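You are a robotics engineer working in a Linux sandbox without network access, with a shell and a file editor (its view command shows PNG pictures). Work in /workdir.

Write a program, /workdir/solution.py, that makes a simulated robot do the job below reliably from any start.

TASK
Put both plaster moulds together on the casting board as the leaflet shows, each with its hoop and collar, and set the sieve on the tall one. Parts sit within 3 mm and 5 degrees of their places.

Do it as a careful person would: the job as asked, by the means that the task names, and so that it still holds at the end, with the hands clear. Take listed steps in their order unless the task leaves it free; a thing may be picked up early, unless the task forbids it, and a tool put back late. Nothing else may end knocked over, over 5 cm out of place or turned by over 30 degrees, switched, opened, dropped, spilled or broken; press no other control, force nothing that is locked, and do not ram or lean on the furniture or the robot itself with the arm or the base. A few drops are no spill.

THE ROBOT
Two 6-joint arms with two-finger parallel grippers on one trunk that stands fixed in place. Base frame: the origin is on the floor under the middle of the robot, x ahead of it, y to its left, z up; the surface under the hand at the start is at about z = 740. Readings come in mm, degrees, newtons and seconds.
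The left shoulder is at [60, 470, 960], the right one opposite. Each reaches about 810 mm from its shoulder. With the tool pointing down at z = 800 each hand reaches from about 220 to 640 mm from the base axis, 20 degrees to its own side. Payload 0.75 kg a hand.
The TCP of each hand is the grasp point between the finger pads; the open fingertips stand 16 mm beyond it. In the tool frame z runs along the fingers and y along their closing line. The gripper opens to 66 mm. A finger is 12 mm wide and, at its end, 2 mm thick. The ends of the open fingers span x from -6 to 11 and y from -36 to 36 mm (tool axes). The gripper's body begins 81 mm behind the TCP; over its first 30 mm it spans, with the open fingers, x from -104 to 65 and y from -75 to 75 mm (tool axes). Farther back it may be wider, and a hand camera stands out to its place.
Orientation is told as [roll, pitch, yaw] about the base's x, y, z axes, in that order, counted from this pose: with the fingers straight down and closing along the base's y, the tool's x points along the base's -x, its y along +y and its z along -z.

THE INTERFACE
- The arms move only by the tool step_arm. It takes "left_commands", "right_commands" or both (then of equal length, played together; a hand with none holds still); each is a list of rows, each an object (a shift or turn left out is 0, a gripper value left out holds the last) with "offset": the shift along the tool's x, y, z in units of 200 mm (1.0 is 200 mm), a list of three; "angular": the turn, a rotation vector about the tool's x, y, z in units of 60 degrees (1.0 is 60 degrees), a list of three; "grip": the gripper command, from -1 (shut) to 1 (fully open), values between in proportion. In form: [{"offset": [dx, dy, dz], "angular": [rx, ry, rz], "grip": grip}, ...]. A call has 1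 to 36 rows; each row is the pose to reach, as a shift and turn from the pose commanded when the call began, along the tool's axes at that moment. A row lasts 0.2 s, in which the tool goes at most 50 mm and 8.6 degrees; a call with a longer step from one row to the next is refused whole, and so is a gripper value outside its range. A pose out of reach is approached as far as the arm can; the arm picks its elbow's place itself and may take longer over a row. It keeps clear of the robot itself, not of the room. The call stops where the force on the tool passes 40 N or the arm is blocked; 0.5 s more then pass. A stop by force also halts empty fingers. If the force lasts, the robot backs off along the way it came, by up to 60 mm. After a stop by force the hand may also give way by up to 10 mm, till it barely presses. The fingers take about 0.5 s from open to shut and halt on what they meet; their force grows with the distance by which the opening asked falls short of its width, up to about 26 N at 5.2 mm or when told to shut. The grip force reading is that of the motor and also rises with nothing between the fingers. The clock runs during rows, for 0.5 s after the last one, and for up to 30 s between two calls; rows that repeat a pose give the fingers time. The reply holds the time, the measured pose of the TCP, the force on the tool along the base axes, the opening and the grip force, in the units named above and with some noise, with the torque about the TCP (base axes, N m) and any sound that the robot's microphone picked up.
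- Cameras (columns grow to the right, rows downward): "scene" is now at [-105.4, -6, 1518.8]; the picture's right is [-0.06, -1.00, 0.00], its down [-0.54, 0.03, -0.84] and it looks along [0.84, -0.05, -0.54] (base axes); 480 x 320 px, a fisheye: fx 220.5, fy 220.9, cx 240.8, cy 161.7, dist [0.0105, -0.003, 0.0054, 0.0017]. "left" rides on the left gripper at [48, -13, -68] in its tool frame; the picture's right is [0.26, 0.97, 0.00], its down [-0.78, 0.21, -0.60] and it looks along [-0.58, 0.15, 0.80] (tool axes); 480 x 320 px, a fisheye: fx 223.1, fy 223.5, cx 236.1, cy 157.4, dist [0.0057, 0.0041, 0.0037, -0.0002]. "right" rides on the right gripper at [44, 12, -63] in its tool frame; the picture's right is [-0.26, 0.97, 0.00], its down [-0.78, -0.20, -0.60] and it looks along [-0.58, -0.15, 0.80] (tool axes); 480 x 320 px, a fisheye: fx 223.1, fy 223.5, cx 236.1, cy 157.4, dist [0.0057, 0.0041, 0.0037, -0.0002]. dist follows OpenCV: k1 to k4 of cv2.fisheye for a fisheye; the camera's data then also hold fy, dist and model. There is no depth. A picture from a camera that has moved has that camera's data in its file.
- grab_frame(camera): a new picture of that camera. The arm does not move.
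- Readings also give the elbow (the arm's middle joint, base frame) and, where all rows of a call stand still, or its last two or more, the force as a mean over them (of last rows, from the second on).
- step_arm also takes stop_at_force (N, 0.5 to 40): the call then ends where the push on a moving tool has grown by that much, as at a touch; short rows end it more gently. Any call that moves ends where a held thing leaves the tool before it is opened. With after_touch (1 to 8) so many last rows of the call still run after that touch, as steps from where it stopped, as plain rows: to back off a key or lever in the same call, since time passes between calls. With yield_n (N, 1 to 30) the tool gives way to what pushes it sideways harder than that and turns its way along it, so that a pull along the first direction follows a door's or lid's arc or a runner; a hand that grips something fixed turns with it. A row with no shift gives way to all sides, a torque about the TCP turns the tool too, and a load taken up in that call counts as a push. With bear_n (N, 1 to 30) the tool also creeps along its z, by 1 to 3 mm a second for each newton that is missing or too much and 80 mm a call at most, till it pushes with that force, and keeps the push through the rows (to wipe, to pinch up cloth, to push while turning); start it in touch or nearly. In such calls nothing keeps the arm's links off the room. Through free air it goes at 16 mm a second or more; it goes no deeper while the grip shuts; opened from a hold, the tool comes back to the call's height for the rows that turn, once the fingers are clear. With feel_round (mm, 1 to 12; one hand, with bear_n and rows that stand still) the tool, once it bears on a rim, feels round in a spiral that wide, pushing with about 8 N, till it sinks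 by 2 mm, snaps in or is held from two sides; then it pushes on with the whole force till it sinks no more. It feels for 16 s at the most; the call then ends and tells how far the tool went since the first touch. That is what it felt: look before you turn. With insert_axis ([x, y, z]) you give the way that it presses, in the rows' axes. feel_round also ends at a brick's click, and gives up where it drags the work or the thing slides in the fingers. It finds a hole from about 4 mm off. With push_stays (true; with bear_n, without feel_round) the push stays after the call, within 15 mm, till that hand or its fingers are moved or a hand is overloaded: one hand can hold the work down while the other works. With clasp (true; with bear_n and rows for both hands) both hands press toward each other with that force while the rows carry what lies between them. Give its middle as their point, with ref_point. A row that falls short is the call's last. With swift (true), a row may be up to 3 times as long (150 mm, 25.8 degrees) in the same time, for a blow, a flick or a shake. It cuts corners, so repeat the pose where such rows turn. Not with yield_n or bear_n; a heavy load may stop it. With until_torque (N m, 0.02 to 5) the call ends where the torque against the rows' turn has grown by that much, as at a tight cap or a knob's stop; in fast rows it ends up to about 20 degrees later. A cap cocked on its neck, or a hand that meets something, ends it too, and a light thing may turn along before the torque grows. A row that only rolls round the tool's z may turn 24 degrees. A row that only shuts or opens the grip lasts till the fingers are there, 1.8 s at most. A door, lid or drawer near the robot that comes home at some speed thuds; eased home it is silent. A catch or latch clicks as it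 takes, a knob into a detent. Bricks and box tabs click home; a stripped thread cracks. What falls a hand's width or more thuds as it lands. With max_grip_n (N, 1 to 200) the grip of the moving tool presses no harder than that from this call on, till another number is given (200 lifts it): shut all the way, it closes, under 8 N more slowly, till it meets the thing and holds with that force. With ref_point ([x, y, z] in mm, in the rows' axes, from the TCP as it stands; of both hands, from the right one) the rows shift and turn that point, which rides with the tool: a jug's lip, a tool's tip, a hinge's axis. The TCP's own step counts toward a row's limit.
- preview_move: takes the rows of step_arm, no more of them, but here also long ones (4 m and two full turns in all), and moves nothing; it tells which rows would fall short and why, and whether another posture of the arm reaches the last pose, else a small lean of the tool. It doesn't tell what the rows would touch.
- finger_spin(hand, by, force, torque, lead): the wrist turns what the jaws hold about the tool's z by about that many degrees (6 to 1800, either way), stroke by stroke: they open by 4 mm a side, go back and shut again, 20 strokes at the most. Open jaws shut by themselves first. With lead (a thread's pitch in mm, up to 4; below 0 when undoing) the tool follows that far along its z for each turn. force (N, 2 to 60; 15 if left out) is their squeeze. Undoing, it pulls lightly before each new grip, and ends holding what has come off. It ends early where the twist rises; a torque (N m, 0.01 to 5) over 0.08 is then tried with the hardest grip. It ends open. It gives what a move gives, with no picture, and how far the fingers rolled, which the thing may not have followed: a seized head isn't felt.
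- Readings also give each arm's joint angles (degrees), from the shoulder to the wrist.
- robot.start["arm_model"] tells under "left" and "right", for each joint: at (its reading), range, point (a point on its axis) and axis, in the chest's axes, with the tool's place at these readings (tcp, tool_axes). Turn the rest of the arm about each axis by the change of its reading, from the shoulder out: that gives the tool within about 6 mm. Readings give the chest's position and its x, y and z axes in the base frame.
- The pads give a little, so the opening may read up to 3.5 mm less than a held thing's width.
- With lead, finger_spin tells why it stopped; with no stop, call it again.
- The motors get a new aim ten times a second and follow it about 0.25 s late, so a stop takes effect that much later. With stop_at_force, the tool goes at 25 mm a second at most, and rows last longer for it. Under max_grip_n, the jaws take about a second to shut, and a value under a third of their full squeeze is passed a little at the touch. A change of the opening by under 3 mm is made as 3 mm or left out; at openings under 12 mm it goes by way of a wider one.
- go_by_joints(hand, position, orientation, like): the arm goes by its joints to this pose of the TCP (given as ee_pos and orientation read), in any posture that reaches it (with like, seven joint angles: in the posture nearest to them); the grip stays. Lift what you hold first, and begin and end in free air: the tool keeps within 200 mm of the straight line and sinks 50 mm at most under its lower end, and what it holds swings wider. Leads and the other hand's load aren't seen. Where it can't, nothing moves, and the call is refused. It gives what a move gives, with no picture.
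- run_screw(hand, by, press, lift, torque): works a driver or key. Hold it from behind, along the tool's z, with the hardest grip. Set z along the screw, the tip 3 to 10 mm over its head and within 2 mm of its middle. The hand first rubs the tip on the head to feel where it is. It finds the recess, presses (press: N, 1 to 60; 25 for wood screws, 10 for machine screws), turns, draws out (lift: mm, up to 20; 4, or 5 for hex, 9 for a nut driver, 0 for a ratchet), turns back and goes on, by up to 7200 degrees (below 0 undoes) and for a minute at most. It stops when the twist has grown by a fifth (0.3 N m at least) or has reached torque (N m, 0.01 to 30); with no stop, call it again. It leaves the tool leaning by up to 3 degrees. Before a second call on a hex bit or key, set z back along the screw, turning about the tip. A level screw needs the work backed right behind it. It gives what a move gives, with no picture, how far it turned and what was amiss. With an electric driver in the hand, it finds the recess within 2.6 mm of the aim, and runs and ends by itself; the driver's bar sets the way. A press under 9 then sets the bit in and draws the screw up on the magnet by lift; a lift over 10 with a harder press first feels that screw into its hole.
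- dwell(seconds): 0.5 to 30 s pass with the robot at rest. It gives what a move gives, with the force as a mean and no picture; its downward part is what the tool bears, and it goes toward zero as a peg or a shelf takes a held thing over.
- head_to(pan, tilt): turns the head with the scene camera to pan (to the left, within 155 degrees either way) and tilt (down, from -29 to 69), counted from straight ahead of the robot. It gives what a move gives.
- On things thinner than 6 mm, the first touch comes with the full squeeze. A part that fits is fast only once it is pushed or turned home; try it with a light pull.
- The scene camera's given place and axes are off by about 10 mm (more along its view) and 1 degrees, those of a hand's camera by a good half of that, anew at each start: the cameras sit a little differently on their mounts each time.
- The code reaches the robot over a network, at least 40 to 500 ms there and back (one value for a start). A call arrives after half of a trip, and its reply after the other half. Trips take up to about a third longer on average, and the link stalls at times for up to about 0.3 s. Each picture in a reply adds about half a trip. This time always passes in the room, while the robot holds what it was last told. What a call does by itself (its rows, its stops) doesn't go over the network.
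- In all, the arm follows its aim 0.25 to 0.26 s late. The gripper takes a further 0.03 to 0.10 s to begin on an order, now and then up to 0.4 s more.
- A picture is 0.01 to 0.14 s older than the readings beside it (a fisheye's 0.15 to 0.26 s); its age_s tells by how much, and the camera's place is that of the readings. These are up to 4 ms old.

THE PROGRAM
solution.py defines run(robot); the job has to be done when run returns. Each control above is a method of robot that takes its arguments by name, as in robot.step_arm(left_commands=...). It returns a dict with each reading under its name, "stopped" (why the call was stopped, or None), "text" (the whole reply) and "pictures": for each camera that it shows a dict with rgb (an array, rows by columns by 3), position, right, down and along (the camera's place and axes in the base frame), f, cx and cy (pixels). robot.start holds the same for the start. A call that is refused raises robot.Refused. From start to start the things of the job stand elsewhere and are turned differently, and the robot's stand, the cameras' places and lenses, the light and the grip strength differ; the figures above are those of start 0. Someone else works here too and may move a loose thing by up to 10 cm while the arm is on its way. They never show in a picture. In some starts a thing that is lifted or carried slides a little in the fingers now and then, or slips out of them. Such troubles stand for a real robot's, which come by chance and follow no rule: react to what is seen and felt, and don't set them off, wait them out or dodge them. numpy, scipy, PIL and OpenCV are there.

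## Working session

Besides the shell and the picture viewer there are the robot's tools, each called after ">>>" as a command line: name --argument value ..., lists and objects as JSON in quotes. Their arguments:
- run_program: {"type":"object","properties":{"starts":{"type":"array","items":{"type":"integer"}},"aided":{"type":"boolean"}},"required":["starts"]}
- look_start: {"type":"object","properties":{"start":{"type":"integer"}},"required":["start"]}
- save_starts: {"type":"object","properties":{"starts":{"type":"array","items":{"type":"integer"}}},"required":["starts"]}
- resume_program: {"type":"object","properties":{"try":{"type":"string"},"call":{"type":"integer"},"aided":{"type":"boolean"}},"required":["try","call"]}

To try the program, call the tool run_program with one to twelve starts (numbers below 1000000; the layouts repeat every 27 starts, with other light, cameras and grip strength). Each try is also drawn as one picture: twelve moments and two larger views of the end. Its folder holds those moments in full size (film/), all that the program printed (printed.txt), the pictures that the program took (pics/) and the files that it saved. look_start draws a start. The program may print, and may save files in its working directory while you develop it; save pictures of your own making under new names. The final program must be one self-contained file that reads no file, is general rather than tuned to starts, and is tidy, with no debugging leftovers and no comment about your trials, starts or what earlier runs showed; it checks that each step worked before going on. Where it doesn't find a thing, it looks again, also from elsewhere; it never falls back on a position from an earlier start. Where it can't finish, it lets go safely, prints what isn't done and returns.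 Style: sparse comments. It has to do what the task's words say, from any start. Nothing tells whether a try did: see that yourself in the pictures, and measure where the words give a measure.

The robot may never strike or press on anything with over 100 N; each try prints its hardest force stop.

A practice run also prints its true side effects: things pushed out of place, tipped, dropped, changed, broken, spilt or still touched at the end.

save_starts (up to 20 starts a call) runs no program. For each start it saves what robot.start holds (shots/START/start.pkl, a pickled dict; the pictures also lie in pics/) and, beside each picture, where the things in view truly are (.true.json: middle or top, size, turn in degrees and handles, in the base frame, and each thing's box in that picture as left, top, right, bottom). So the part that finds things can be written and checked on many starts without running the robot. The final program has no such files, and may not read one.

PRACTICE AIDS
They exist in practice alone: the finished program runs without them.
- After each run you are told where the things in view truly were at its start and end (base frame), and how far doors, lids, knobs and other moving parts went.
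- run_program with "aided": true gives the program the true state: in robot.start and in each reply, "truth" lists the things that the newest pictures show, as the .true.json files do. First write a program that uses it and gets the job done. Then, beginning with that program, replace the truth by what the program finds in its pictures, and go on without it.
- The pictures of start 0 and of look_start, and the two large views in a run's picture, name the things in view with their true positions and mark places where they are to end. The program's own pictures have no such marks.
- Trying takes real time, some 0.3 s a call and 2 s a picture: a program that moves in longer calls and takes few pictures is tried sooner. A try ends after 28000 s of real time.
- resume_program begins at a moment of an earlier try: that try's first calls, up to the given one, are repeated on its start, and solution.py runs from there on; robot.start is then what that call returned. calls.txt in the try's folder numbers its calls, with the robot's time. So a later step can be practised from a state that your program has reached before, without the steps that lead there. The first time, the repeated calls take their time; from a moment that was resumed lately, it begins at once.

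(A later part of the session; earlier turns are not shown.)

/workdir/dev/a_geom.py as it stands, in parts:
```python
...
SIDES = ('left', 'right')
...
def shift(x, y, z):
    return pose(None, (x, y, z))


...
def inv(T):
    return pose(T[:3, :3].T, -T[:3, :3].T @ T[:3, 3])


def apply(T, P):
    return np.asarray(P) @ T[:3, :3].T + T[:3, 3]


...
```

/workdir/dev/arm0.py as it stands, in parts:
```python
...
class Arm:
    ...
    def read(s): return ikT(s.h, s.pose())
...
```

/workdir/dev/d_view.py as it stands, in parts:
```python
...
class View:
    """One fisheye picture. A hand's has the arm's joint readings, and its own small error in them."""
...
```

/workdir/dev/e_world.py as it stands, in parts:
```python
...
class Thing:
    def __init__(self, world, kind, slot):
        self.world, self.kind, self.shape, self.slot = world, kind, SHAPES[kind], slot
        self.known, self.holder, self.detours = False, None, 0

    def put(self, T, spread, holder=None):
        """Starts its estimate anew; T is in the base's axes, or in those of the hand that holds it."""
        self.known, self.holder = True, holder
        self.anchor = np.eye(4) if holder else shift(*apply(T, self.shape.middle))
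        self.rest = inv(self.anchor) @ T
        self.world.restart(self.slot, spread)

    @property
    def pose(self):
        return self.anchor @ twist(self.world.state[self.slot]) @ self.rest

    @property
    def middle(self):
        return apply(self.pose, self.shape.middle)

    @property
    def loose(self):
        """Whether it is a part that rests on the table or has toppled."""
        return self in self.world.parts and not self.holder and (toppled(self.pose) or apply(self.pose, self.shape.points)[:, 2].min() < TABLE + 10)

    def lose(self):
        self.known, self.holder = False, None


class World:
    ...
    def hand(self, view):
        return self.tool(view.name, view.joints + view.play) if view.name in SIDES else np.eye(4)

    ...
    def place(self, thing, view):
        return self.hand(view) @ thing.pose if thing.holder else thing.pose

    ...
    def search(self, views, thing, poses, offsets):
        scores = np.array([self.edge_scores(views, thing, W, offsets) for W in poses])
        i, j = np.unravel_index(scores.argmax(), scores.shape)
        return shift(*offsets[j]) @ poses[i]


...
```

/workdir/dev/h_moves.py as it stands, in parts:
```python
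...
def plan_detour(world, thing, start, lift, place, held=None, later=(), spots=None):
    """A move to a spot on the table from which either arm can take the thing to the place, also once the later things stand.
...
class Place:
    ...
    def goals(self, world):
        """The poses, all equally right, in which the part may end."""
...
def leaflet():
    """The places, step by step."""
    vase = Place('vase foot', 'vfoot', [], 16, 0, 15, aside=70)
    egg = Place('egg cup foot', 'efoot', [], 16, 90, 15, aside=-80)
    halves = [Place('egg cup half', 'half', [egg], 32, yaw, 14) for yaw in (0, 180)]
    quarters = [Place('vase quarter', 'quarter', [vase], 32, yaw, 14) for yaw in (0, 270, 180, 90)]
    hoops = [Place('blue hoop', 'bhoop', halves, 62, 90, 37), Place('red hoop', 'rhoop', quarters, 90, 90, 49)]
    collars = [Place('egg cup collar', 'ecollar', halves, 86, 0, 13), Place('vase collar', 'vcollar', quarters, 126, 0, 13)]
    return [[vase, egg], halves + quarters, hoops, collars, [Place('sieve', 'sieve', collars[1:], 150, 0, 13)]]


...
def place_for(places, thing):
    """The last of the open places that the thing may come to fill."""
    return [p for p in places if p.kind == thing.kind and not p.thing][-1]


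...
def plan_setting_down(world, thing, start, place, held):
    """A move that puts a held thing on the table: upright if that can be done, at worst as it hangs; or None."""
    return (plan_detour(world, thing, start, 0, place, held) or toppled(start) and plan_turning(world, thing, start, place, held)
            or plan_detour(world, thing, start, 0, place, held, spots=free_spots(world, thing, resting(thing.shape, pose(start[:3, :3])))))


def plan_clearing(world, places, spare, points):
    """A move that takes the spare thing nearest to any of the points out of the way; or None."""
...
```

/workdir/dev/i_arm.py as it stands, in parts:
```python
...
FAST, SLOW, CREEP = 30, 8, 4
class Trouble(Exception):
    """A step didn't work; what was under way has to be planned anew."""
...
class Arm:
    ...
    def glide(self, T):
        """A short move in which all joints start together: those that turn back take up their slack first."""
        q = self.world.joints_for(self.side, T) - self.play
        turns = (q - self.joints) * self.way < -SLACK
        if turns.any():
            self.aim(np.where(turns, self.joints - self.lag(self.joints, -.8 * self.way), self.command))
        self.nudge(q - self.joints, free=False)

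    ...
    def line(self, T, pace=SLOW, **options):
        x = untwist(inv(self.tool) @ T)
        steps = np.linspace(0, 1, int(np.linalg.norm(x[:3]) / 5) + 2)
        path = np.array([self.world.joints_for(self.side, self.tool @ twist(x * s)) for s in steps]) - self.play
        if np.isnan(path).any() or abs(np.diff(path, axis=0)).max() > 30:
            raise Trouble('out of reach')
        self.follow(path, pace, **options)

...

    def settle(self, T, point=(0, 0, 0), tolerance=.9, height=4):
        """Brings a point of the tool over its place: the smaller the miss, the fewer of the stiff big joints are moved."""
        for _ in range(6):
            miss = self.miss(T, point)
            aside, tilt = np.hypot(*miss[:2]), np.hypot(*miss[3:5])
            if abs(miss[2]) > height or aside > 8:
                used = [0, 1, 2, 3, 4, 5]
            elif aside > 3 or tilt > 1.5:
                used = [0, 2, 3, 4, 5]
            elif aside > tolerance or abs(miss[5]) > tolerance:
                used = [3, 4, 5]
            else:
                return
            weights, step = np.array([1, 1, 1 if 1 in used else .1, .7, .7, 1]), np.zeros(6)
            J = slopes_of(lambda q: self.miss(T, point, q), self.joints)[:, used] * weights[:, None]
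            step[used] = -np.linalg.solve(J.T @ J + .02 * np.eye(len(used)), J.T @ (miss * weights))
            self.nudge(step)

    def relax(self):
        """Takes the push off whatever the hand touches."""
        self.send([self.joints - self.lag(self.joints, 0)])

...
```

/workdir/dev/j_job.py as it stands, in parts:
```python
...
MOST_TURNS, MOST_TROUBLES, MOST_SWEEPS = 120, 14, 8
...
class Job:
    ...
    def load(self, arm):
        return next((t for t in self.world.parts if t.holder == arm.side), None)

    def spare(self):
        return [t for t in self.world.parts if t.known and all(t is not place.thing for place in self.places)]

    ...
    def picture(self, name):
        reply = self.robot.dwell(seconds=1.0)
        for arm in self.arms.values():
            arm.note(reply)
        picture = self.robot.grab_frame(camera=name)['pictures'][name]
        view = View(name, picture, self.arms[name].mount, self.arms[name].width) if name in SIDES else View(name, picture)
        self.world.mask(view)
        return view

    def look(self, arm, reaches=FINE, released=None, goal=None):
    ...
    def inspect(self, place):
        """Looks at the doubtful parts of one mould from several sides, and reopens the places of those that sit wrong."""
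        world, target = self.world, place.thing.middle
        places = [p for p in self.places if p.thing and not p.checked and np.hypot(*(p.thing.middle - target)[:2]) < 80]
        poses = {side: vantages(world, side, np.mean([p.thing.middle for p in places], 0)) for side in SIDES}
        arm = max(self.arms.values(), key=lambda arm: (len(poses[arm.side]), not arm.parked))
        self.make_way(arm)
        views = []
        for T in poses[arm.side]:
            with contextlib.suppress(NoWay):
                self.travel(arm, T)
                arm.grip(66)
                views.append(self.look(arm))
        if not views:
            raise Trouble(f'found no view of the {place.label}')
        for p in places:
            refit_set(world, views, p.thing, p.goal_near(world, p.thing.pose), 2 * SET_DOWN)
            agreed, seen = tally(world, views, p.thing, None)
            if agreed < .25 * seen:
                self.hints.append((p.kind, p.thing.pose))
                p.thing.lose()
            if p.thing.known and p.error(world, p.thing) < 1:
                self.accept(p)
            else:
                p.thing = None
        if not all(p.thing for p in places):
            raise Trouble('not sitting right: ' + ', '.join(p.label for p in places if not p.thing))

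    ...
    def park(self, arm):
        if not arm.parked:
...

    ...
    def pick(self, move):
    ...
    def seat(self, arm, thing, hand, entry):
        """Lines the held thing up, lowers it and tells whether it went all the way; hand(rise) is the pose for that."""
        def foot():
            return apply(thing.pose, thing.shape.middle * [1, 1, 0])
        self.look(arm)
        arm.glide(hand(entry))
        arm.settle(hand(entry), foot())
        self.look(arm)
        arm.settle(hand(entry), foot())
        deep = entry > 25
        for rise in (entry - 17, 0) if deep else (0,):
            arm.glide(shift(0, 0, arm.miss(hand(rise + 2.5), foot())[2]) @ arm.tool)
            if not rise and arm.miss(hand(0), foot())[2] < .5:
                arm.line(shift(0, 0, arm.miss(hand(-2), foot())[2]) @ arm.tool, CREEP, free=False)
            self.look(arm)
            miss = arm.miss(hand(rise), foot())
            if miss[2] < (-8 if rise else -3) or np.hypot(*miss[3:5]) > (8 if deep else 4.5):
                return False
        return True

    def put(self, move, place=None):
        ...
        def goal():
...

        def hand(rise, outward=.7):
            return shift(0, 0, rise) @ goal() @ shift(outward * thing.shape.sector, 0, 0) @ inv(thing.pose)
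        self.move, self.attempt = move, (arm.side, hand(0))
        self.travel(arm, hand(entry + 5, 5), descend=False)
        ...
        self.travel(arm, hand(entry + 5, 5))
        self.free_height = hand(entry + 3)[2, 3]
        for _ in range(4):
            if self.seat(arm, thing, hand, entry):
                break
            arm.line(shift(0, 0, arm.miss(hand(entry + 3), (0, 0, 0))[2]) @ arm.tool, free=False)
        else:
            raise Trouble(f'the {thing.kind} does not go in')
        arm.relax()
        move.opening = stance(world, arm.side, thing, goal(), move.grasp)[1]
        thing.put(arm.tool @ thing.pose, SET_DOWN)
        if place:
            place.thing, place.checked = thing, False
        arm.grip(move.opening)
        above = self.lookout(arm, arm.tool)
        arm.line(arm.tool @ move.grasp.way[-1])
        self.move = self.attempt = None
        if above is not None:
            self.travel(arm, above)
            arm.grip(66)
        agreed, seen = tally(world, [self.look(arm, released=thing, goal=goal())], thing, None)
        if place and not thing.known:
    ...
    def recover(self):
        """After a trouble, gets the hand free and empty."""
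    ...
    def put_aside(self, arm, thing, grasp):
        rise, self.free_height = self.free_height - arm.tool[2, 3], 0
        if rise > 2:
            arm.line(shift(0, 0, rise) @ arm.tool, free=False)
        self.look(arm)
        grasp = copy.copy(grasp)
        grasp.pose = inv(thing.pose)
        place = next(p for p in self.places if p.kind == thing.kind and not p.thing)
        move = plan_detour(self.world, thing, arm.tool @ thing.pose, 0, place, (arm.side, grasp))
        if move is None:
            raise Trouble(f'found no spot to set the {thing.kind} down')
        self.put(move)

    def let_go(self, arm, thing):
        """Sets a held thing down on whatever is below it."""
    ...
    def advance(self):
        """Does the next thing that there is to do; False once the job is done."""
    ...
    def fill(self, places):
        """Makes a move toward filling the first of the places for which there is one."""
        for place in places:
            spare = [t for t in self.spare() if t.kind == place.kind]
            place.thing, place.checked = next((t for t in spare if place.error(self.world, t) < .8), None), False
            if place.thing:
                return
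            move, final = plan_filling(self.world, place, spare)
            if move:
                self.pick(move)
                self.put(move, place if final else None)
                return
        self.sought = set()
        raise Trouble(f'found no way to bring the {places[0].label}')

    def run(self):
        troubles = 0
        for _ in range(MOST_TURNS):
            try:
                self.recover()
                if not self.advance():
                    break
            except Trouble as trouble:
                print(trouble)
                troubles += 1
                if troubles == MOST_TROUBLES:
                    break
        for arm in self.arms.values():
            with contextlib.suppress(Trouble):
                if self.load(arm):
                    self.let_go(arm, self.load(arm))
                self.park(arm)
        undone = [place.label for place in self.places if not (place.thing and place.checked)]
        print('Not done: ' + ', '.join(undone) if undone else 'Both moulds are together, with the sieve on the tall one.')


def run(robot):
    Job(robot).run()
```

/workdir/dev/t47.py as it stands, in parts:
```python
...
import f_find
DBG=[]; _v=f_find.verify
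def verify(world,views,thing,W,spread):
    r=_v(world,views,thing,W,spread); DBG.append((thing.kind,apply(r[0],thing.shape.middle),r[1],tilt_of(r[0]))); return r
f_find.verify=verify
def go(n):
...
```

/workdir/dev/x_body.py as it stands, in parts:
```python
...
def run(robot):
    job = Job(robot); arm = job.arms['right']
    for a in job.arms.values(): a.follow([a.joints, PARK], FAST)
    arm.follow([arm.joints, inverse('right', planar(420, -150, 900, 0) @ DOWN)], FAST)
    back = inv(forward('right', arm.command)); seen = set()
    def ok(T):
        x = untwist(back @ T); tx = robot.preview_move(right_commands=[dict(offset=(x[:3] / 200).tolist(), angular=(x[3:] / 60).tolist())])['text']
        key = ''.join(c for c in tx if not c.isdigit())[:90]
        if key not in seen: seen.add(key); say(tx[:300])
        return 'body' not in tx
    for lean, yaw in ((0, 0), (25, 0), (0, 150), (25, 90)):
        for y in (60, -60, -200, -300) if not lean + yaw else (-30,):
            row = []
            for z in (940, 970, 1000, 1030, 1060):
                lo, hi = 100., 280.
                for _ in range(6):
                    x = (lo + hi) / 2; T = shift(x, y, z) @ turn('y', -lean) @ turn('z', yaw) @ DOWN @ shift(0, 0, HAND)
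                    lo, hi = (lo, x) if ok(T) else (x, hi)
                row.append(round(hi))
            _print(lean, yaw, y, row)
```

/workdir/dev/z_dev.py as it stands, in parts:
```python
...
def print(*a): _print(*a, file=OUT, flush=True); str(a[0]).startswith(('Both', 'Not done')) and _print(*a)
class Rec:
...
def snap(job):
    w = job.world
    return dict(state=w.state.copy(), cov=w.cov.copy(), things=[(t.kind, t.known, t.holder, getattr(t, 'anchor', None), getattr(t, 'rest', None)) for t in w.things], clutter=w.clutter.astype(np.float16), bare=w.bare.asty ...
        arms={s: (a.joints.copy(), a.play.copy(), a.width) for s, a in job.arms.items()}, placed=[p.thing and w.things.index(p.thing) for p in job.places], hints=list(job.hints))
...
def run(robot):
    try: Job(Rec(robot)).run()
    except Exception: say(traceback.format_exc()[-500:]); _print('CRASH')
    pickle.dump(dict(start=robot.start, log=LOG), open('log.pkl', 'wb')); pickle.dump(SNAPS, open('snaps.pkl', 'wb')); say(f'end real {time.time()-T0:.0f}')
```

```bash
cd /workdir/dev; ls ../runs/025_start26 | grep -v jpg; grep -n -i "PUT sieve\|PUT vcollar\|PUT ecollar" -B3 ../runs/025_start{26,28,32}/printed.txt | cut -c1-260; cat summ.py; cat seg.sh; cat show.py; cat ds.py
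```

```text
calls.txt
film
film.png
log.pkl
pics
printed.txt
solution.py
../runs/025_start26/printed.txt-393-[905 1787s]      moved ecollar [ 0.1 -0.  -0.1  0.   0.2 -0. ]
../runs/025_start26/printed.txt-394-[905 1787s]   SEAT True [-0.1 -0.4  0.  -0.3 -0.3 -0.2] J [37.1 57.  48.  -3.6 66.2 23.1]
../runs/025_start26/printed.txt-395-[913 1801s] look145 bo:0.73 vf:0.74 ef:0.73 ha:0.50 qu:0.65 qu:0.56 qu:0.49 bh:0.64 rh:0.61 ec:0.53 play [ 0.03  0.03  0.    0.   -0.01  0.02]
../runs/025_start26/printed.txt:396:[913 1801s]   PUT ecollar ok error [ 0.6  0.  -0.9  0.4 -0.1 -0. ] est [ 527.9 -128.1  837. ] truth ([526.0, -128.0, 837.0], -49.0, 0)
--
../runs/025_start26/printed.txt-414-[947 1864s]      moved vcollar [-0.1 -0.1  0.  -0.2  0.6 -0. ]
../runs/025_start26/printed.txt-415-[947 1864s]   SEAT True [-0.2 -0.4  0.5 -0.2 -0.1  0.1] J [-45.7  60.2  36.6  13.8  63.2 -35.7]
../runs/025_start26/printed.txt-416-[954 1877s] look153 bo:0.91 vf:0.76 ef:0.83 ha:0.73 ha:0.63 qu:0.71 bh:0.72 rh:0.71 ec:0.76 vc:0.80 play [-0.01 -0.02  0.03  0.02  0.04  0.01]
../runs/025_start26/printed.txt:417:[954 1877s]   PUT vcollar ok error [-0.   0.2 -0.9 -0.3 -0.1 -0. ] est [527.9  19.2 880.1] truth ([526.0, 19.0, 880.0], -142.0, 0)
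--
../runs/025_start26/printed.txt-436-[990 1942s]   SEAT True [-2.6 -2.4  1.2  0.1  0.3 -0.2] J [ 50.   57.6  41.7 -19.   44.7  29.3]
../runs/025_start26/printed.txt-437-[998 1957s] look161 qu:0.58 rh:0.53 ec:0.71 vc:0.58 si:0.84 play [ 0.04  0.04  0.04 -0.02 -0.03 -0.04]
../runs/025_start26/printed.txt-438-[998 1957s]      moved sieve [ 0.6  0.  -1.3 -0.1 -0.  -0. ]
../runs/025_start26/printed.txt:439:[998 1957s]   PUT sieve doubt error [ 1.8 -3.  -3.  -0.1 -0.   0. ] est [531.2  21.3 903.9] truth ([528.0, 21.0, 906.0], 97.0, 0)
--
../runs/025_start28/printed.txt-388-[924 1721s]      moved ecollar [ 0.  -0.   0.  -0.   0.1 -0. ]
../runs/025_start28/printed.txt-389-[924 1721s]   SEAT True [-0.7  0.2 -0.8 -0.4 -0.1  0.5] J [ 39.8  61.2  45.4  15.8  51.5 130.8]
../runs/025_start28/printed.txt-390-[932 1734s] look145 bo:0.92 vf:0.88 ef:0.72 ha:0.56 ha:0.60 qu:0.46 qu:0.77 bh:0.71 ec:0.53 play [-0.04 -0.03  0.   -0.01  0.04 -0.04]
../runs/025_start28/printed.txt:391:[932 1734s]   PUT ecollar ok error [ 0.6 -0.9 -0.6  0.2  1.   0. ] est [529.1 -31.5 837.4] truth ([524.0, -31.0, 837.0], 175.0, 0)
--
../runs/025_start28/printed.txt-409-[970 1797s]      moved vcollar [-0.   0.   0.1 -0.1 -0.1  0. ]
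../runs/025_start28/printed.txt-410-[970 1797s]   SEAT True [ 0.   0.2  0.7 -0.   0.4 -0.1] J [-38.7  53.7  46.6  11.   73.9 -49.9]
../runs/025_start28/printed.txt-411-[978 1810s] look153 bo:0.93 vf:0.69 ef:0.77 ha:0.63 qu:0.60 qu:0.64 qu:0.70 bh:0.76 rh:0.74 ec:0.73 vc:0.70 play [-0.03 -0.03  0.01  0.01  0.05 -0.06]
../runs/025_start28/printed.txt:412:[978 1810s]   PUT vcollar ok error [ 0.1 -0.5 -1.1  0.3 -0.2 -0. ] est [530.2 118.4 879.9] truth ([525.0, 119.0, 880.0], -25.0, 0)
--
../runs/025_start28/printed.txt-430-[1010 1864s]      moved sieve [-0.   0.   0.  -0.1  0.  -0. ]
../runs/025_start28/printed.txt-431-[1010 1864s]   SEAT True [ 0.8  1.   0.8  0.1 -0.  -0.1] J [ 64.8  58.9  61.7 -10.3  57.5  32.8]
../runs/025_start28/printed.txt-432-[1018 1877s] look161 bo:0.74 vf:0.80 ef:0.78 ha:0.67 qu:0.82 qu:0.65 qu:0.57 bh:0.68 rh:0.68 ec:0.65 vc:0.66 si:0.82 play [-0.05 -0.02 -0.02  0.01 -0.02  0.01]
../runs/025_start28/printed.txt:433:[1018 1877s]   PUT sieve table error [ 0.1  1.4 -1.5 -0.5  0.4  0.2] est [310.8  -4.6 755.4] truth ([305.0, -5.0, 757.0], -122.0, 0)
--
../runs/025_start28/printed.txt-451-[1053 1936s]      moved sieve [-0.   0.   0.   0.1 -0.2  0. ]
../runs/025_start28/printed.txt-452-[1053 1936s]   SEAT True [0.  0.5 1.3 0.1 0.3 0.1] J [-38.2  51.   46.4   4.3  67.8  -2.7]
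../runs/025_start28/printed.txt-453-[1061 1950s] look169 bo:0.89 vf:0.74 ha:0.56 ha:0.58 qu:0.64 qu:0.72 bh:0.72 rh:0.63 ec:0.69 vc:0.69 si:0.86 play [ 0.01 -0.03  0.01  0.02  0.02 -0.03]
../runs/025_start28/printed.txt:454:[1061 1950s]   PUT sieve ok error [-0.1  0.3 -1.6  0.   0.5 -0. ] est [530.4 118.2 905.3] truth ([525.0, 118.0, 906.0], -98.0, 0)
--
../runs/025_start32/printed.txt-268-[565 1289s]      moved ecollar [-0.   0.   0.   0.4  0.5  0. ]
../runs/025_start32/printed.txt-269-[565 1289s]   SEAT True [-0.5 -1.   0.5  0.2  0.1 -0.3] J [38.7 60.3 45.2 -5.5 47.4  7.7]
../runs/025_start32/printed.txt-270-[573 1306s] look101 bo:0.85 vf:0.90 ef:0.82 ha:0.60 qu:0.50 qu:0.87 qu:0.57 bh:0.83 rh:0.79 ec:0.79 play [-0.04 -0.02  0.03  0.01 -0.01  0.01]
../runs/025_start32/printed.txt:271:[573 1306s]   PUT ecollar ok error [ 0.3 -0.4 -0.3  0.   0.3 -0. ] est [574.9 -82.4 837.6] truth ([577.0, -80.0, 837.0], -146.0, 0)
--
../runs/025_start32/printed.txt-289-[610 1386s]      moved vcollar [-0.  -0.1  0.1 -0.7  0.   0. ]
../runs/025_start32/printed.txt-290-[610 1386s]   SEAT True [-0.   0.6  0.6  0.1 -0.2 -0.2] J [-39.5  57.7  43.7  15.9  52.7 -31.6]
../runs/025_start32/printed.txt-291-[618 1405s] look109 bo:0.92 vf:0.77 ef:0.92 ha:0.64 ha:0.69 qu:0.70 qu:0.74 qu:0.79 bh:0.79 rh:0.78 ec:0.80 vc:0.78 play [-0.   -0.03  0.04  0.01  0.03  0.  ]
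../runs/025_start32/printed.txt:292:[618 1405s]   PUT vcollar ok error [ 0.4  0.2 -0.7 -0.1 -0.1 -0. ] est [575.1  66.8 880.3] truth ([576.0, 69.0, 880.0], -112.0, 0)
--
../runs/025_start32/printed.txt-310-[650 1474s]      moved sieve [ 0.  -0.   0.1  0.  -0.3 -0. ]
../runs/025_start32/printed.txt-311-[650 1474s]   SEAT True [ 0.4  1.9  0.8  0.3 -0.1  0.3] J [ 52.1  57.   65.3  10.2  49.9 118.2]
../runs/025_start32/printed.txt-312-[658 1490s] look117 bo:0.86 vf:0.92 ef:0.79 bh:0.90 si:0.84 play [-0.03  0.03  0.    0.02 -0.01  0.01]
../runs/025_start32/printed.txt:313:[658 1490s]   PUT sieve table error [ 0.8 -0.   0.   0.2  0.6 -0. ] est [368.  -32.8 756.9] truth ([369.0, -32.0, 757.0], 55.0, 0)
--
../runs/025_start32/printed.txt-331-[691 1566s]      moved sieve [ 0.   0.   0.  -0.2  0.1 -0. ]
../runs/025_start32/printed.txt-332-[691 1566s]   SEAT True [-2.3  0.3  0.6  0.2  0.5  0.2] J [-39.3  56.5  40.3   6.6  53.5 -11.7]
../runs/025_start32/printed.txt-333-[699 1584s] look125 bo:0.91 ef:0.86 ha:0.75 qu:0.62 bh:0.79 rh:0.76 ec:0.75 vc:0.63 si:0.92 play [-0.03 -0.01  0.03  0.03  0.01 -0.02]
../runs/025_start32/printed.txt:334:[699 1584s]   PUT sieve doubt error [-0.6  1.9 -1.4  0.3 -0.  -0. ] est [577.4  67.2 905.5] truth ([578.0, 70.0, 906.0], 40.0, 0)
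import sys,glob,re
for d in sorted(glob.glob(f'/workdir/runs/{sys.argv[1]}*')):
    L=open(d+('/dev.txt' if __import__('os').path.exists(d+'/dev.txt') else '/printed.txt')).read().split('\n'); L=[l for i,l in enumerate(L) if l!=L[i-1]]; print('==',d.split('/')[-1]); line=''
    for l in L:
        m=re.match(r'\[(\d+) (\d+)s\]\s*(.*)',l)
        if not m:
            if l.strip(' .'): line+=' <<'+l.strip()[:90]+'>>'
            continue
        c,t,x=m.groups()
        if x.startswith('PICK'): w=x.split(); line+=f' |{c}:{w[1][:2]}{w[2][0].upper()}'+re.search(r'lean (\d+)',x).group(1)+('c' if w[1]=='quarter' and float(re.search(r' w (\S+)',x).group(1))>50 else '')
        elif x.startswith('SEAT False'): line+=' x'
        elif x.startswith('PUT'):
            e=[float(a) for a in re.search(r'error \[(.*?)\]',x).group(1).split()]; tl=re.search(r', (\d+)\)$',x)
            line+={'table':'_','ok':'','doubt':'?'}[x.split()[2]]
            if max(map(abs,e))>3 or tl and int(tl.group(1))>1: line+=f' E{e} tilt{tl and tl.group(1)}'
        elif x.startswith('INSPECT'): line+=' I'+','.join(a[:2]+b for a,b in re.findall(r"'(\w+)', ([\d.]+)",x))
        elif x.startswith(('SEARCH','LOST')): line+=' '+re.sub(r'array|[\s\']','',x)
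        elif x.startswith('TEXT'): line+=' '+x[5:85]
        elif x.startswith('end'): line+=f' END {t}s '+x[4:]
        elif x.startswith(('Traceback','"','File')) or 'Error' in x: line+=' '+x[:80]
    print(line)
awk -v a="$2" -v b="$3" '{n=substr($1,2)+0} /^\[/{p=(n>=a&&n<=b)} p' $(ls /workdir/runs/$1/dev.txt /workdir/runs/$1/printed.txt 2>/dev/null | head -1) | cut -c1-${4:-150} | sed 's/ play \[.*//'
import sys,cv2,numpy as np,glob
ims=[]; A=sys.argv[1:]; n=sum('_' not in a or '.' in a for a in A)
for a in A:
    if '_' in a and '.' not in a: run=glob.glob(f'/workdir/runs/{a}*')[0]; continue
    im=cv2.imread(f'{run}/v{int(a):03d}.jpg' if a.isdigit() else sorted(glob.glob(f'{run}/film/*'))[int(a[1:])] if a[0]=='f' else f'{run}/{a}')
    ims.append(cv2.resize(im,(690,460) if n<5 else (540,360),interpolation=cv2.INTER_AREA))
n=2 if len(ims)<5 else 3
while len(ims)%n and len(ims)>1: ims.append(ims[0]*0)
cv2.imwrite('/workdir/tmp/a.png',np.vstack([np.hstack(ims[i:i+n]) for i in range(0,len(ims),n)]))
"""Survey data set: calibrated world + views + truth."""
from ld import *
import os
KINDS=['board','fingers','fingers']+[p.kind for s in leaflet() for p in s]
SETS='017_start22 020_start23 020_start3 023_start30 023_start33 023_start34 023_start37 023_start38 023_start42 023_start46 023_start49 025_start19 025_start26 025_start28 025_start32 025_start39'.split()
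def raw(name):
    L=pickle.load(open(f'/workdir/runs/{name}/log.pkl','rb')); st=L['start']; log=L['log']; mount={s:inv(read_pose(st,s))@camera_pose(st['pictures'][s]) for s in SIDES}
    G=[(k['camera'],r) for n,k,r in log if n=='grab_frame'][:17]
    return [(n,r['pictures'][n],mount.get(n)) for n,r in G],list({tuple(t['centre']):t for n,r in G for t in r.get('truth') or []}.values())
def make(name):
    f=f'/workdir/tmp/ds_{name}.pkl'
    if not os.path.exists(f):
        G,T=raw(name); w=World(KINDS); V=[View(n,p,m,66) if n in SIDES else View(n,p) for n,p,m in G]; [w.mask(v) for v in V]
        ok=calibrate(w,V)
        pickle.dump((G,T,ok,w.state,w.mean,w.cov,w.posterior,[(t.known,t.holder,getattr(t,'anchor',None),getattr(t,'rest',None)) for t in w.things],[v.play for v in V]),open(f,'wb'))
    G,T,ok,state,mean,cov,post,things,plays=pickle.load(open(f,'rb')); w=World(KINDS); w.state,w.mean,w.cov,w.posterior=state,mean,cov,post
    for t,x in zip(w.things,things): t.known,t.holder,t.anchor,t.rest=x
    V=[View(n,p,m,66) if n in SIDES else View(n,p) for n,p,m in G]
    for v,p in zip(V,plays): v.play=p; w.mask(v)
    return w,V,T
def put_truth(w,T):
    for x in T:
        if x['name'] in KIND:
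            t=next((t for t in w.parts if t.kind==KIND[x['name']] and not t.known),None)
            if t: t.put(true_pose(x),STANDING)
def _m(n):
    try: w,V,T=make(n); return n,len(V),sum(t['name'] in KIND for t in T),w.board.pose[:2,3].round()
    except Exception as e: return n,repr(e)
if __name__=='__main__':
    from multiprocessing import Pool
    for r in Pool(2).imap(_m,sys.argv[1:] or SETS): print(r,flush=True)
```

```bash
cd /workdir/dev; cat > stat.py <<'E'
import sys,glob,re,os,numpy as np,collections
np.set_printoptions(suppress=True,linewidth=200,precision=2)
P=collections.defaultdict(list); S=collections.defaultdict(list)
for r in sys.argv[1:]:
  for d in sorted(glob.glob(f'/workdir/runs/{r}*')):
    seat=None
    for l in open(d+('/dev.txt' if os.path.exists(d+'/dev.txt') else '/printed.txt')):
        m=re.search(r'SEAT True \[(.*?)\]',l)
        if m: seat=np.array(m.group(1).split(),float)
        m=re.search(r'PUT (\w+) (\w+) error \[(.*?)\]',l)
        if m: k=m.group(1),'table' if m.group(2)=='table' else 'place'; P[k].append(np.array(m.group(3).split(),float)); S[k].append(seat)
for k in sorted(P): print(k,len(P[k]),'err med',np.median(P[k],0),'sd',np.std(P[k],0),'seat z %.2f lat %.2f max %.2f'%(np.median(np.array(S[k])[:,2]),np.median(np.hypot(*np.array(S[k]).T[:2])),np.hypot(*np.array(S[k]).T[:2]).max()))
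E
mv stat.py stats.py; python3 stats.py 025
```

```text
('bhoop', 'place') 4 err med [-0.25 -0.3   1.75  0.55 -0.15 -1.1 ] sd [0.64 0.85 0.94 0.56 0.11 0.59] seat z -1.05 lat 0.82 max 1.12
('bhoop', 'table') 4 err med [ 0.45  0.55 -0.55 -0.7  -0.05  0.25] sd [0.93 1.63 0.37 0.33 0.25 0.54] seat z -0.75 lat 1.30 max 3.06
('ecollar', 'place') 3 err med [ 0.6 -0.4 -0.6  0.2  0.3  0. ] sd [0.14 0.37 0.24 0.16 0.45 0.  ] seat z 0.00 lat 0.73 max 1.12
('ecollar', 'table') 1 err med [-0.2  2.3 -0.3  0.5 -0.5 -0.4] sd [0. 0. 0. 0. 0. 0.] seat z -0.10 lat 2.01 max 2.01
('efoot', 'place') 8 err med [-0.2  -0.1  -0.05 -0.15  0.   -0.2 ] sd [0.41 0.55 0.38 0.55 0.28 0.22] seat z -0.30 lat 0.77 max 1.20
('efoot', 'table') 1 err med [ 0.9  4.6  0.6 -0.1 -0.1 -0.2] sd [0. 0. 0. 0. 0. 0.] seat z -1.20 lat 5.25 max 5.25
('half', 'place') 15 err med [0. 0. 0. 0. 0. 0.] sd [0.12 0.37 0.57 0.07 0.12 0.52] seat z 0.10 lat 0.73 max 1.75
('half', 'table') 3 err med [ 2.4 -2.   0.1  0.2  0.1  0.5] sd [2.55 0.9  0.37 0.09 0.19 0.9 ] seat z 0.10 lat 2.78 max 3.20
('quarter', 'place') 30 err med [0. 0. 0. 0. 0. 0.] sd [0.04 0.18 0.43 0.14 0.05 0.14] seat z -0.05 lat 0.72 max 1.53
('quarter', 'table') 3 err med [ 1.7  2.2  0.3  0.1  0.1 -0.2] sd [1.68 1.07 0.25 0.51 0.17 0.34] seat z 0.40 lat 2.20 max 5.24
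('rhoop', 'place') 3 err med [ 0.4  0.3 -1.   0.7  0.   0.1] sd [0.49 0.73 0.47 0.22 0.52 0.39] seat z 0.10 lat 0.51 max 0.73
('rhoop', 'table') 1 err med [-0.3  1.   0.9  0.7  0.  -0.2] sd [0. 0. 0. 0. 0. 0.] seat z -1.40 lat 2.12 max 2.12
('sieve', 'place') 3 err med [-0.1  0.3 -1.6  0.   0.   0. ] sd [1.03 2.04 0.71 0.17 0.24 0.  ] seat z 1.20 lat 2.32 max 3.54
('sieve', 'table') 2 err med [ 0.45  0.7  -0.75 -0.15  0.5   0.1 ] sd [0.35 0.7  0.75 0.35 0.1  0.1 ] seat z 0.80 lat 1.61 max 1.94
('vcollar', 'place') 3 err med [ 0.1  0.2 -0.9 -0.1 -0.1  0. ] sd [0.17 0.33 0.16 0.25 0.05 0.  ] seat z 0.60 lat 0.45 max 0.60
('vfoot', 'place') 8 err med [ 0.05  0.3   0.   -0.1   0.   -0.05] sd [0.45 0.38 0.19 0.11 0.18 0.29] seat z -0.25 lat 0.86 max 1.39
```

```bash
cd /workdir/dev; cat > sub.py <<'E'
def sub(f,a,b,c=1):
    s=open(f).read(); assert s.count(a)>=1,(f,a); assert c!=1 or s.count(a)==1,(f,a,s.count(a)); open(f,'w').write(s.replace(a,b))
E
python3 - <<'E'
from sub import sub
sub('h_moves.py',"halves, 62, 90, 37)","halves, 62.5, 90, 37)")
sub('h_moves.py',"halves, 86, 0, 13)","halves, 85.5, 0, 13)")
sub('h_moves.py',"quarters, 126, 0, 13)","quarters, 125.5, 0, 13)")
sub('h_moves.py',"collars[1:], 150, 0, 13)","collars[1:], 149, 0, 13)")
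J='j_job.py'
sub(J,'''        view = View(name, picture, self.arms[name].mount, self.arms[name].width) if name in SIDES else View(name, picture)
''','''        view = View(name, picture, self.arms[name].mount, self.arms[name].width) if name in SIDES else View(name, picture)
        if name in SIDES and np.isnan(view.joints).any():
            view.joints = self.arms[name].joints
''')
sub(J,'''        def foot():
            return apply(thing.pose, thing.shape.middle * [1, 1, 0])
        self.look(arm)
        arm.glide(hand(entry))
        arm.settle(hand(entry), foot())
        self.look(arm)
        arm.settle(hand(entry), foot())
        deep = entry > 25
        for rise in (entry - 17, 0) if deep else (0,):
            arm.glide(shift(0, 0, arm.miss(hand(rise + 2.5), foot())[2]) @ arm.tool)
            if not rise and arm.miss(hand(0), foot())[2] < .5:
                arm.line(shift(0, 0, arm.miss(hand(-2), foot())[2]) @ arm.tool, CREEP, free=False)
            self.look(arm)
            miss = arm.miss(hand(rise), foot())
            if miss[2] < (-8 if rise else -3) or np.hypot(*miss[3:5]) > (8 if deep else 4.5):
                return False
        return True
''','''        for approach in (arm.glide, None):
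            self.look(arm)
            if approach:
                approach(hand(entry))
            arm.settle(hand(entry), thing.foot)
        deep = entry > 25
        for rise in (entry - 17, 0) if deep else (0,):
            arm.glide(shift(0, 0, arm.miss(hand(rise + 2.5), thing.foot)[2]) @ arm.tool)
            if not rise and arm.miss(hand(0), thing.foot)[2] < .5:
                arm.line(shift(0, 0, arm.miss(hand(-2), thing.foot)[2]) @ arm.tool, CREEP, free=False)
            self.look(arm)
            miss = arm.miss(hand(rise), thing.foot)
            if miss[2] < (-8 if rise else -3) or np.hypot(*miss[3:5]) > (8 if deep else 4.5):
                return False
        return True

    def centre(self, arm, thing, hand):
        """Slides a thing to the middle of a seat that is wider than its spigot."""
        for _ in range(3):
            if np.hypot(*arm.miss(hand(0), thing.foot)[:2]) > 1.2:
                arm.settle(hand(0), thing.foot, tolerance=.7, coarse=4.5)
                self.look(arm)
''')
sub(J,'''        for approach in (arm.glide, None):
            self.look(arm)
            if approach:
                approach(hand(entry))
            arm.settle(hand(entry), thing.foot)
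''','''        self.look(arm)
        arm.glide(hand(entry))
        arm.settle(hand(entry), thing.foot)
        self.look(arm)
        arm.settle(hand(entry), thing.foot)
''')
sub('e_world.py','''    @property
    def loose(self):''','''    @property
    def foot(self):
        return apply(self.pose, self.shape.middle * [1, 1, 0])

    @property
    def loose(self):''')
sub('i_arm.py','tolerance=.9, height=4):','tolerance=.9, height=4, coarse=3):')
sub('i_arm.py','elif aside > 3 or tilt > 1.5:','elif aside > coarse or tilt > coarse / 2:')
sub(J,'''            return shift(0, 0, rise) @ goal() @ shift(outward * thing.shape.sector, 0, 0) @ inv(thing.pose)
''','''            return shift(0, 0, rise) @ goal() @ shift(outward if place and thing.shape.sector else 0, 0, 0) @ inv(thing.pose)
''')
sub(J,'''        arm.relax()
        move.opening''','''        arm.relax()
        if place and thing.kind == 'sieve':
            self.centre(arm, thing, hand)
        move.opening''')
sub(J,'''        if place:
            place.thing, place.checked = thing, False
        arm.grip''','''        thing.detours += not place
        if place:
            place.thing, place.checked = thing, False
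        arm.grip''')
sub(J,'''        place = next(p for p in self.places if p.kind == thing.kind and not p.thing)
        move = plan_detour(self.world, thing, arm.tool @ thing.pose, 0, place, (arm.side, grasp))
''','''        move = plan_setting_down(self.world, thing, arm.tool @ thing.pose, place_for(self.places, thing), (arm.side, grasp))
''')
sub(J,'''        self.sought = set()
        raise Trouble(f'found no way to bring the {places[0].label}')
''','''        self.unblock(places[0])

    def unblock(self, place):
        """With no move left for a place: clears its neighbours away, or else doubts what was seen."""
        wanted = [t for t in self.spare() if t.kind == place.kind]
        points = [t.middle for t in wanted] + [place.goals(self.world)[0][:3, 3]]
        if wanted and (move := plan_clearing(self.world, self.places, [t for t in self.spare() if t not in wanted], points)):
            self.pick(move)
            self.put(move)
            return
        for thing in wanted:
            self.hints.append((thing.kind, thing.pose))
            thing.lose()
        self.sought = set()
        raise Trouble(f'found no way to bring the {place.label}')
''')
sub(J,'''    def run(self):
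        troubles = 0
        for _ in range(MOST_TURNS):
            try:
                self.recover()
                if not self.advance():
                    break
            except Trouble as trouble:
                print(trouble)
                troubles += 1
                if troubles == MOST_TROUBLES:
                    break
        for arm in self.arms.values():
            with contextlib.suppress(Trouble):
                if self.load(arm):
                    self.let_go(arm, self.load(arm))
                self.park(arm)
''','''    def work(self):
        troubles = 0
        for _ in range(MOST_TURNS):
            try:
                self.recover()
                if not self.advance():
                    return
            except (Trouble, self.robot.Refused) as trouble:
                print(trouble)
                troubles += 1
                if troubles == MOST_TROUBLES:
                    return

    def finish(self):
        for arm in self.arms.values():
            with contextlib.suppress(Trouble, self.robot.Refused):
                if self.load(arm):
                    self.let_go(arm, self.load(arm))
                self.park(arm)
''')
sub(J,'''    Job(robot).run()''','''    job = Job(robot)
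    try:
        job.work()
    finally:
        job.finish()''')
sub('z_dev.py','''    try: Job(Rec(robot)).run()
''','''    try:
        job = Job(Rec(robot))
        try: job.work()
        finally: job.finish()
''')
sub('z_dev.py','failed=list(w.failed),','failed=list(w.failed), field=w.field,')
sub('t47.py','''_v=f_find.verify
def verify(world,views,thing,W,spread):
    r=_v(world,views,thing,W,spread);''','''_v=f_find.verify_upright
def verify(world,views,thing,W):
    r=_v(world,views,thing,W);''')
sub('t47.py','f_find.verify=verify','f_find.verify_upright=verify')
E
export OMP_NUM_THREADS=1 OPENBLAS_NUM_THREADS=1; python3 build.py; time python3 t47.py
```

```text
017_start22 17s vf0.63 ef0.70 ha0.73 ha0.70 qu0.66 qu0.69 qu0.70 qu0.58 bh0.67 rh0.62 ec0.64 vc0.60 si0.68 | false [(0.41, 'half', [356.0, -445.0, 770.0])]
020_start23 20s vf0.68 ef0.62 ha0.69 ha0.60 qu0.76 qu0.69 qu0.63 qu0.60 bh0.67 rh0.71 ec0.59 vc0.66 si0.81 | false [(0.43, 'efoot', [646.0, 294.0, 756.0])]
020_start3 20s vf0.61 ef0.65 ha0.67 ha0.63 qu0.67 qu0.64 qu0.58 qu0.58 bh0.71 rh0.67 ec0.61 vc0.58 si0.78 | false [(0.45, 'ecollar', [385.0, -323.0, 752.0])]
023_start30 23s vf0.66 ef0.58 ha0.60 ha0.65 qu0.69 qu0.69 qu0.68 qu0.58 bh0.59 rh0.62 ec0.60 vc0.64 si0.72 | false [(0.38, 'half', [378.0, -318.0, 770.0])]
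023_start33 17s vf0.65 ef0.62 ha0.72 ha0.66 qu0.77 qu0.71 qu0.61 qu0.57 bh0.70 rh0.61 ec0.68 vc0.65 si0.69 | false [(0.43, 'efoot', [636.0, 306.0, 756.0])]
023_start34 26s vf0.59 ef0.63 ha0.65 ha0.65 qu0.66 qu0.57 qu0.64 qu0.59 bh0.62 rh0.57 ec0.57 vc0.59 si0.65 | false [(0.43, 'ecollar', [304.0, -326.0, 752.0])]
023_start37 31s vf0.72 ef0.53 ha0.53 ha0.52 qu0.70 qu0.67 qu0.56 qu0.59 bh0.63 rh0.72 ec0.58 vc0.68 si0.63 | false [(0.39, 'quarter', [861.0, 562.0, 793.0])]
023_start38 20s vf0.70 ef0.69 ha0.72 ha0.71 qu0.75 qu0.62 qu0.63 qu0.61 bh0.73 rh0.58 ec0.65 vc0.63 si0.81 | false [(0.42, 'ecollar', [458.0, -426.0, 752.0])]
023_start42 17s vf0.69 ef0.69 ha0.65 ha0.66 qu0.80 qu0.80 qu0.71 qu0.71 bh0.77 rh0.67 ec0.64 vc0.79 si0.78 | false [(0.42, 'efoot', [815.0, 180.0, 756.0])]
023_start46 26s vf0.62 ef0.68 ha0.70 ha0.65 qu0.61 qu0.58 qu0.56 qu0.57 bh0.80 rh0.56 ec0.61 vc0.63 si0.79 | false [(0.33, 'vcollar', [693.0, -478.0, 755.0])]
023_start49 22s vf0.66 ef0.64 ha0.74 ha0.71 qu0.71 qu0.63 qu0.62 qu0.68 bh0.69 rh0.60 ec0.60 vc0.61 si0.73 | false [(0.35, 'efoot', [560.0, 167.0, 756.0])]
025_start19 30s vf0.61 ef0.65 ha0.69 ha0.65 qu0.61 qu0.58 qu0.55 qu0.53 bh0.75 rh0.56 ec0.60 vc0.60 si0.71 | false [(0.34, 'sieve', [327.0, -201.0, 757.0])]
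025_start26 26s vf0.62 ef0.61 ha0.55 ha0.51 qu0.72 qu0.62 qu0.61 qu0.62 bh0.59 rh0.64 ec0.53 vc0.57 si0.63 | false [(0.34, 'bhoop', [766.0, -295.0, 748.0])]
025_start28 38s vf0.58 ef0.49 ha0.53 ha0.49 qu0.65 qu0.60 qu0.58 qu0.54 bh0.60 rh0.56 ec0.56 vc0.62 si0.61 | false [(0.36, 'efoot', [614.0, 312.0, 756.0])]
025_start32 22s vf0.69 ef0.71 ha0.76 ha0.75 qu0.77 qu0.75 qu0.75 qu0.71 bh0.82 rh0.72 ec0.68 vc0.71 si0.78 | false [(0.44, 'half', [835.0, 106.0, 770.0])]
025_start39 24s vf0.61 ef0.71 ha0.67 ha0.66 qu0.64 qu0.59 qu0.56 qu0.76 bh0.63 rh0.61 ec0.61 vc0.55 si0.66 | false [(0.39, 'vfoot', [798.0, -771.0, 756.0])]
real	3m16.232s
user	5m58.039s
sys	0m16.105s
```

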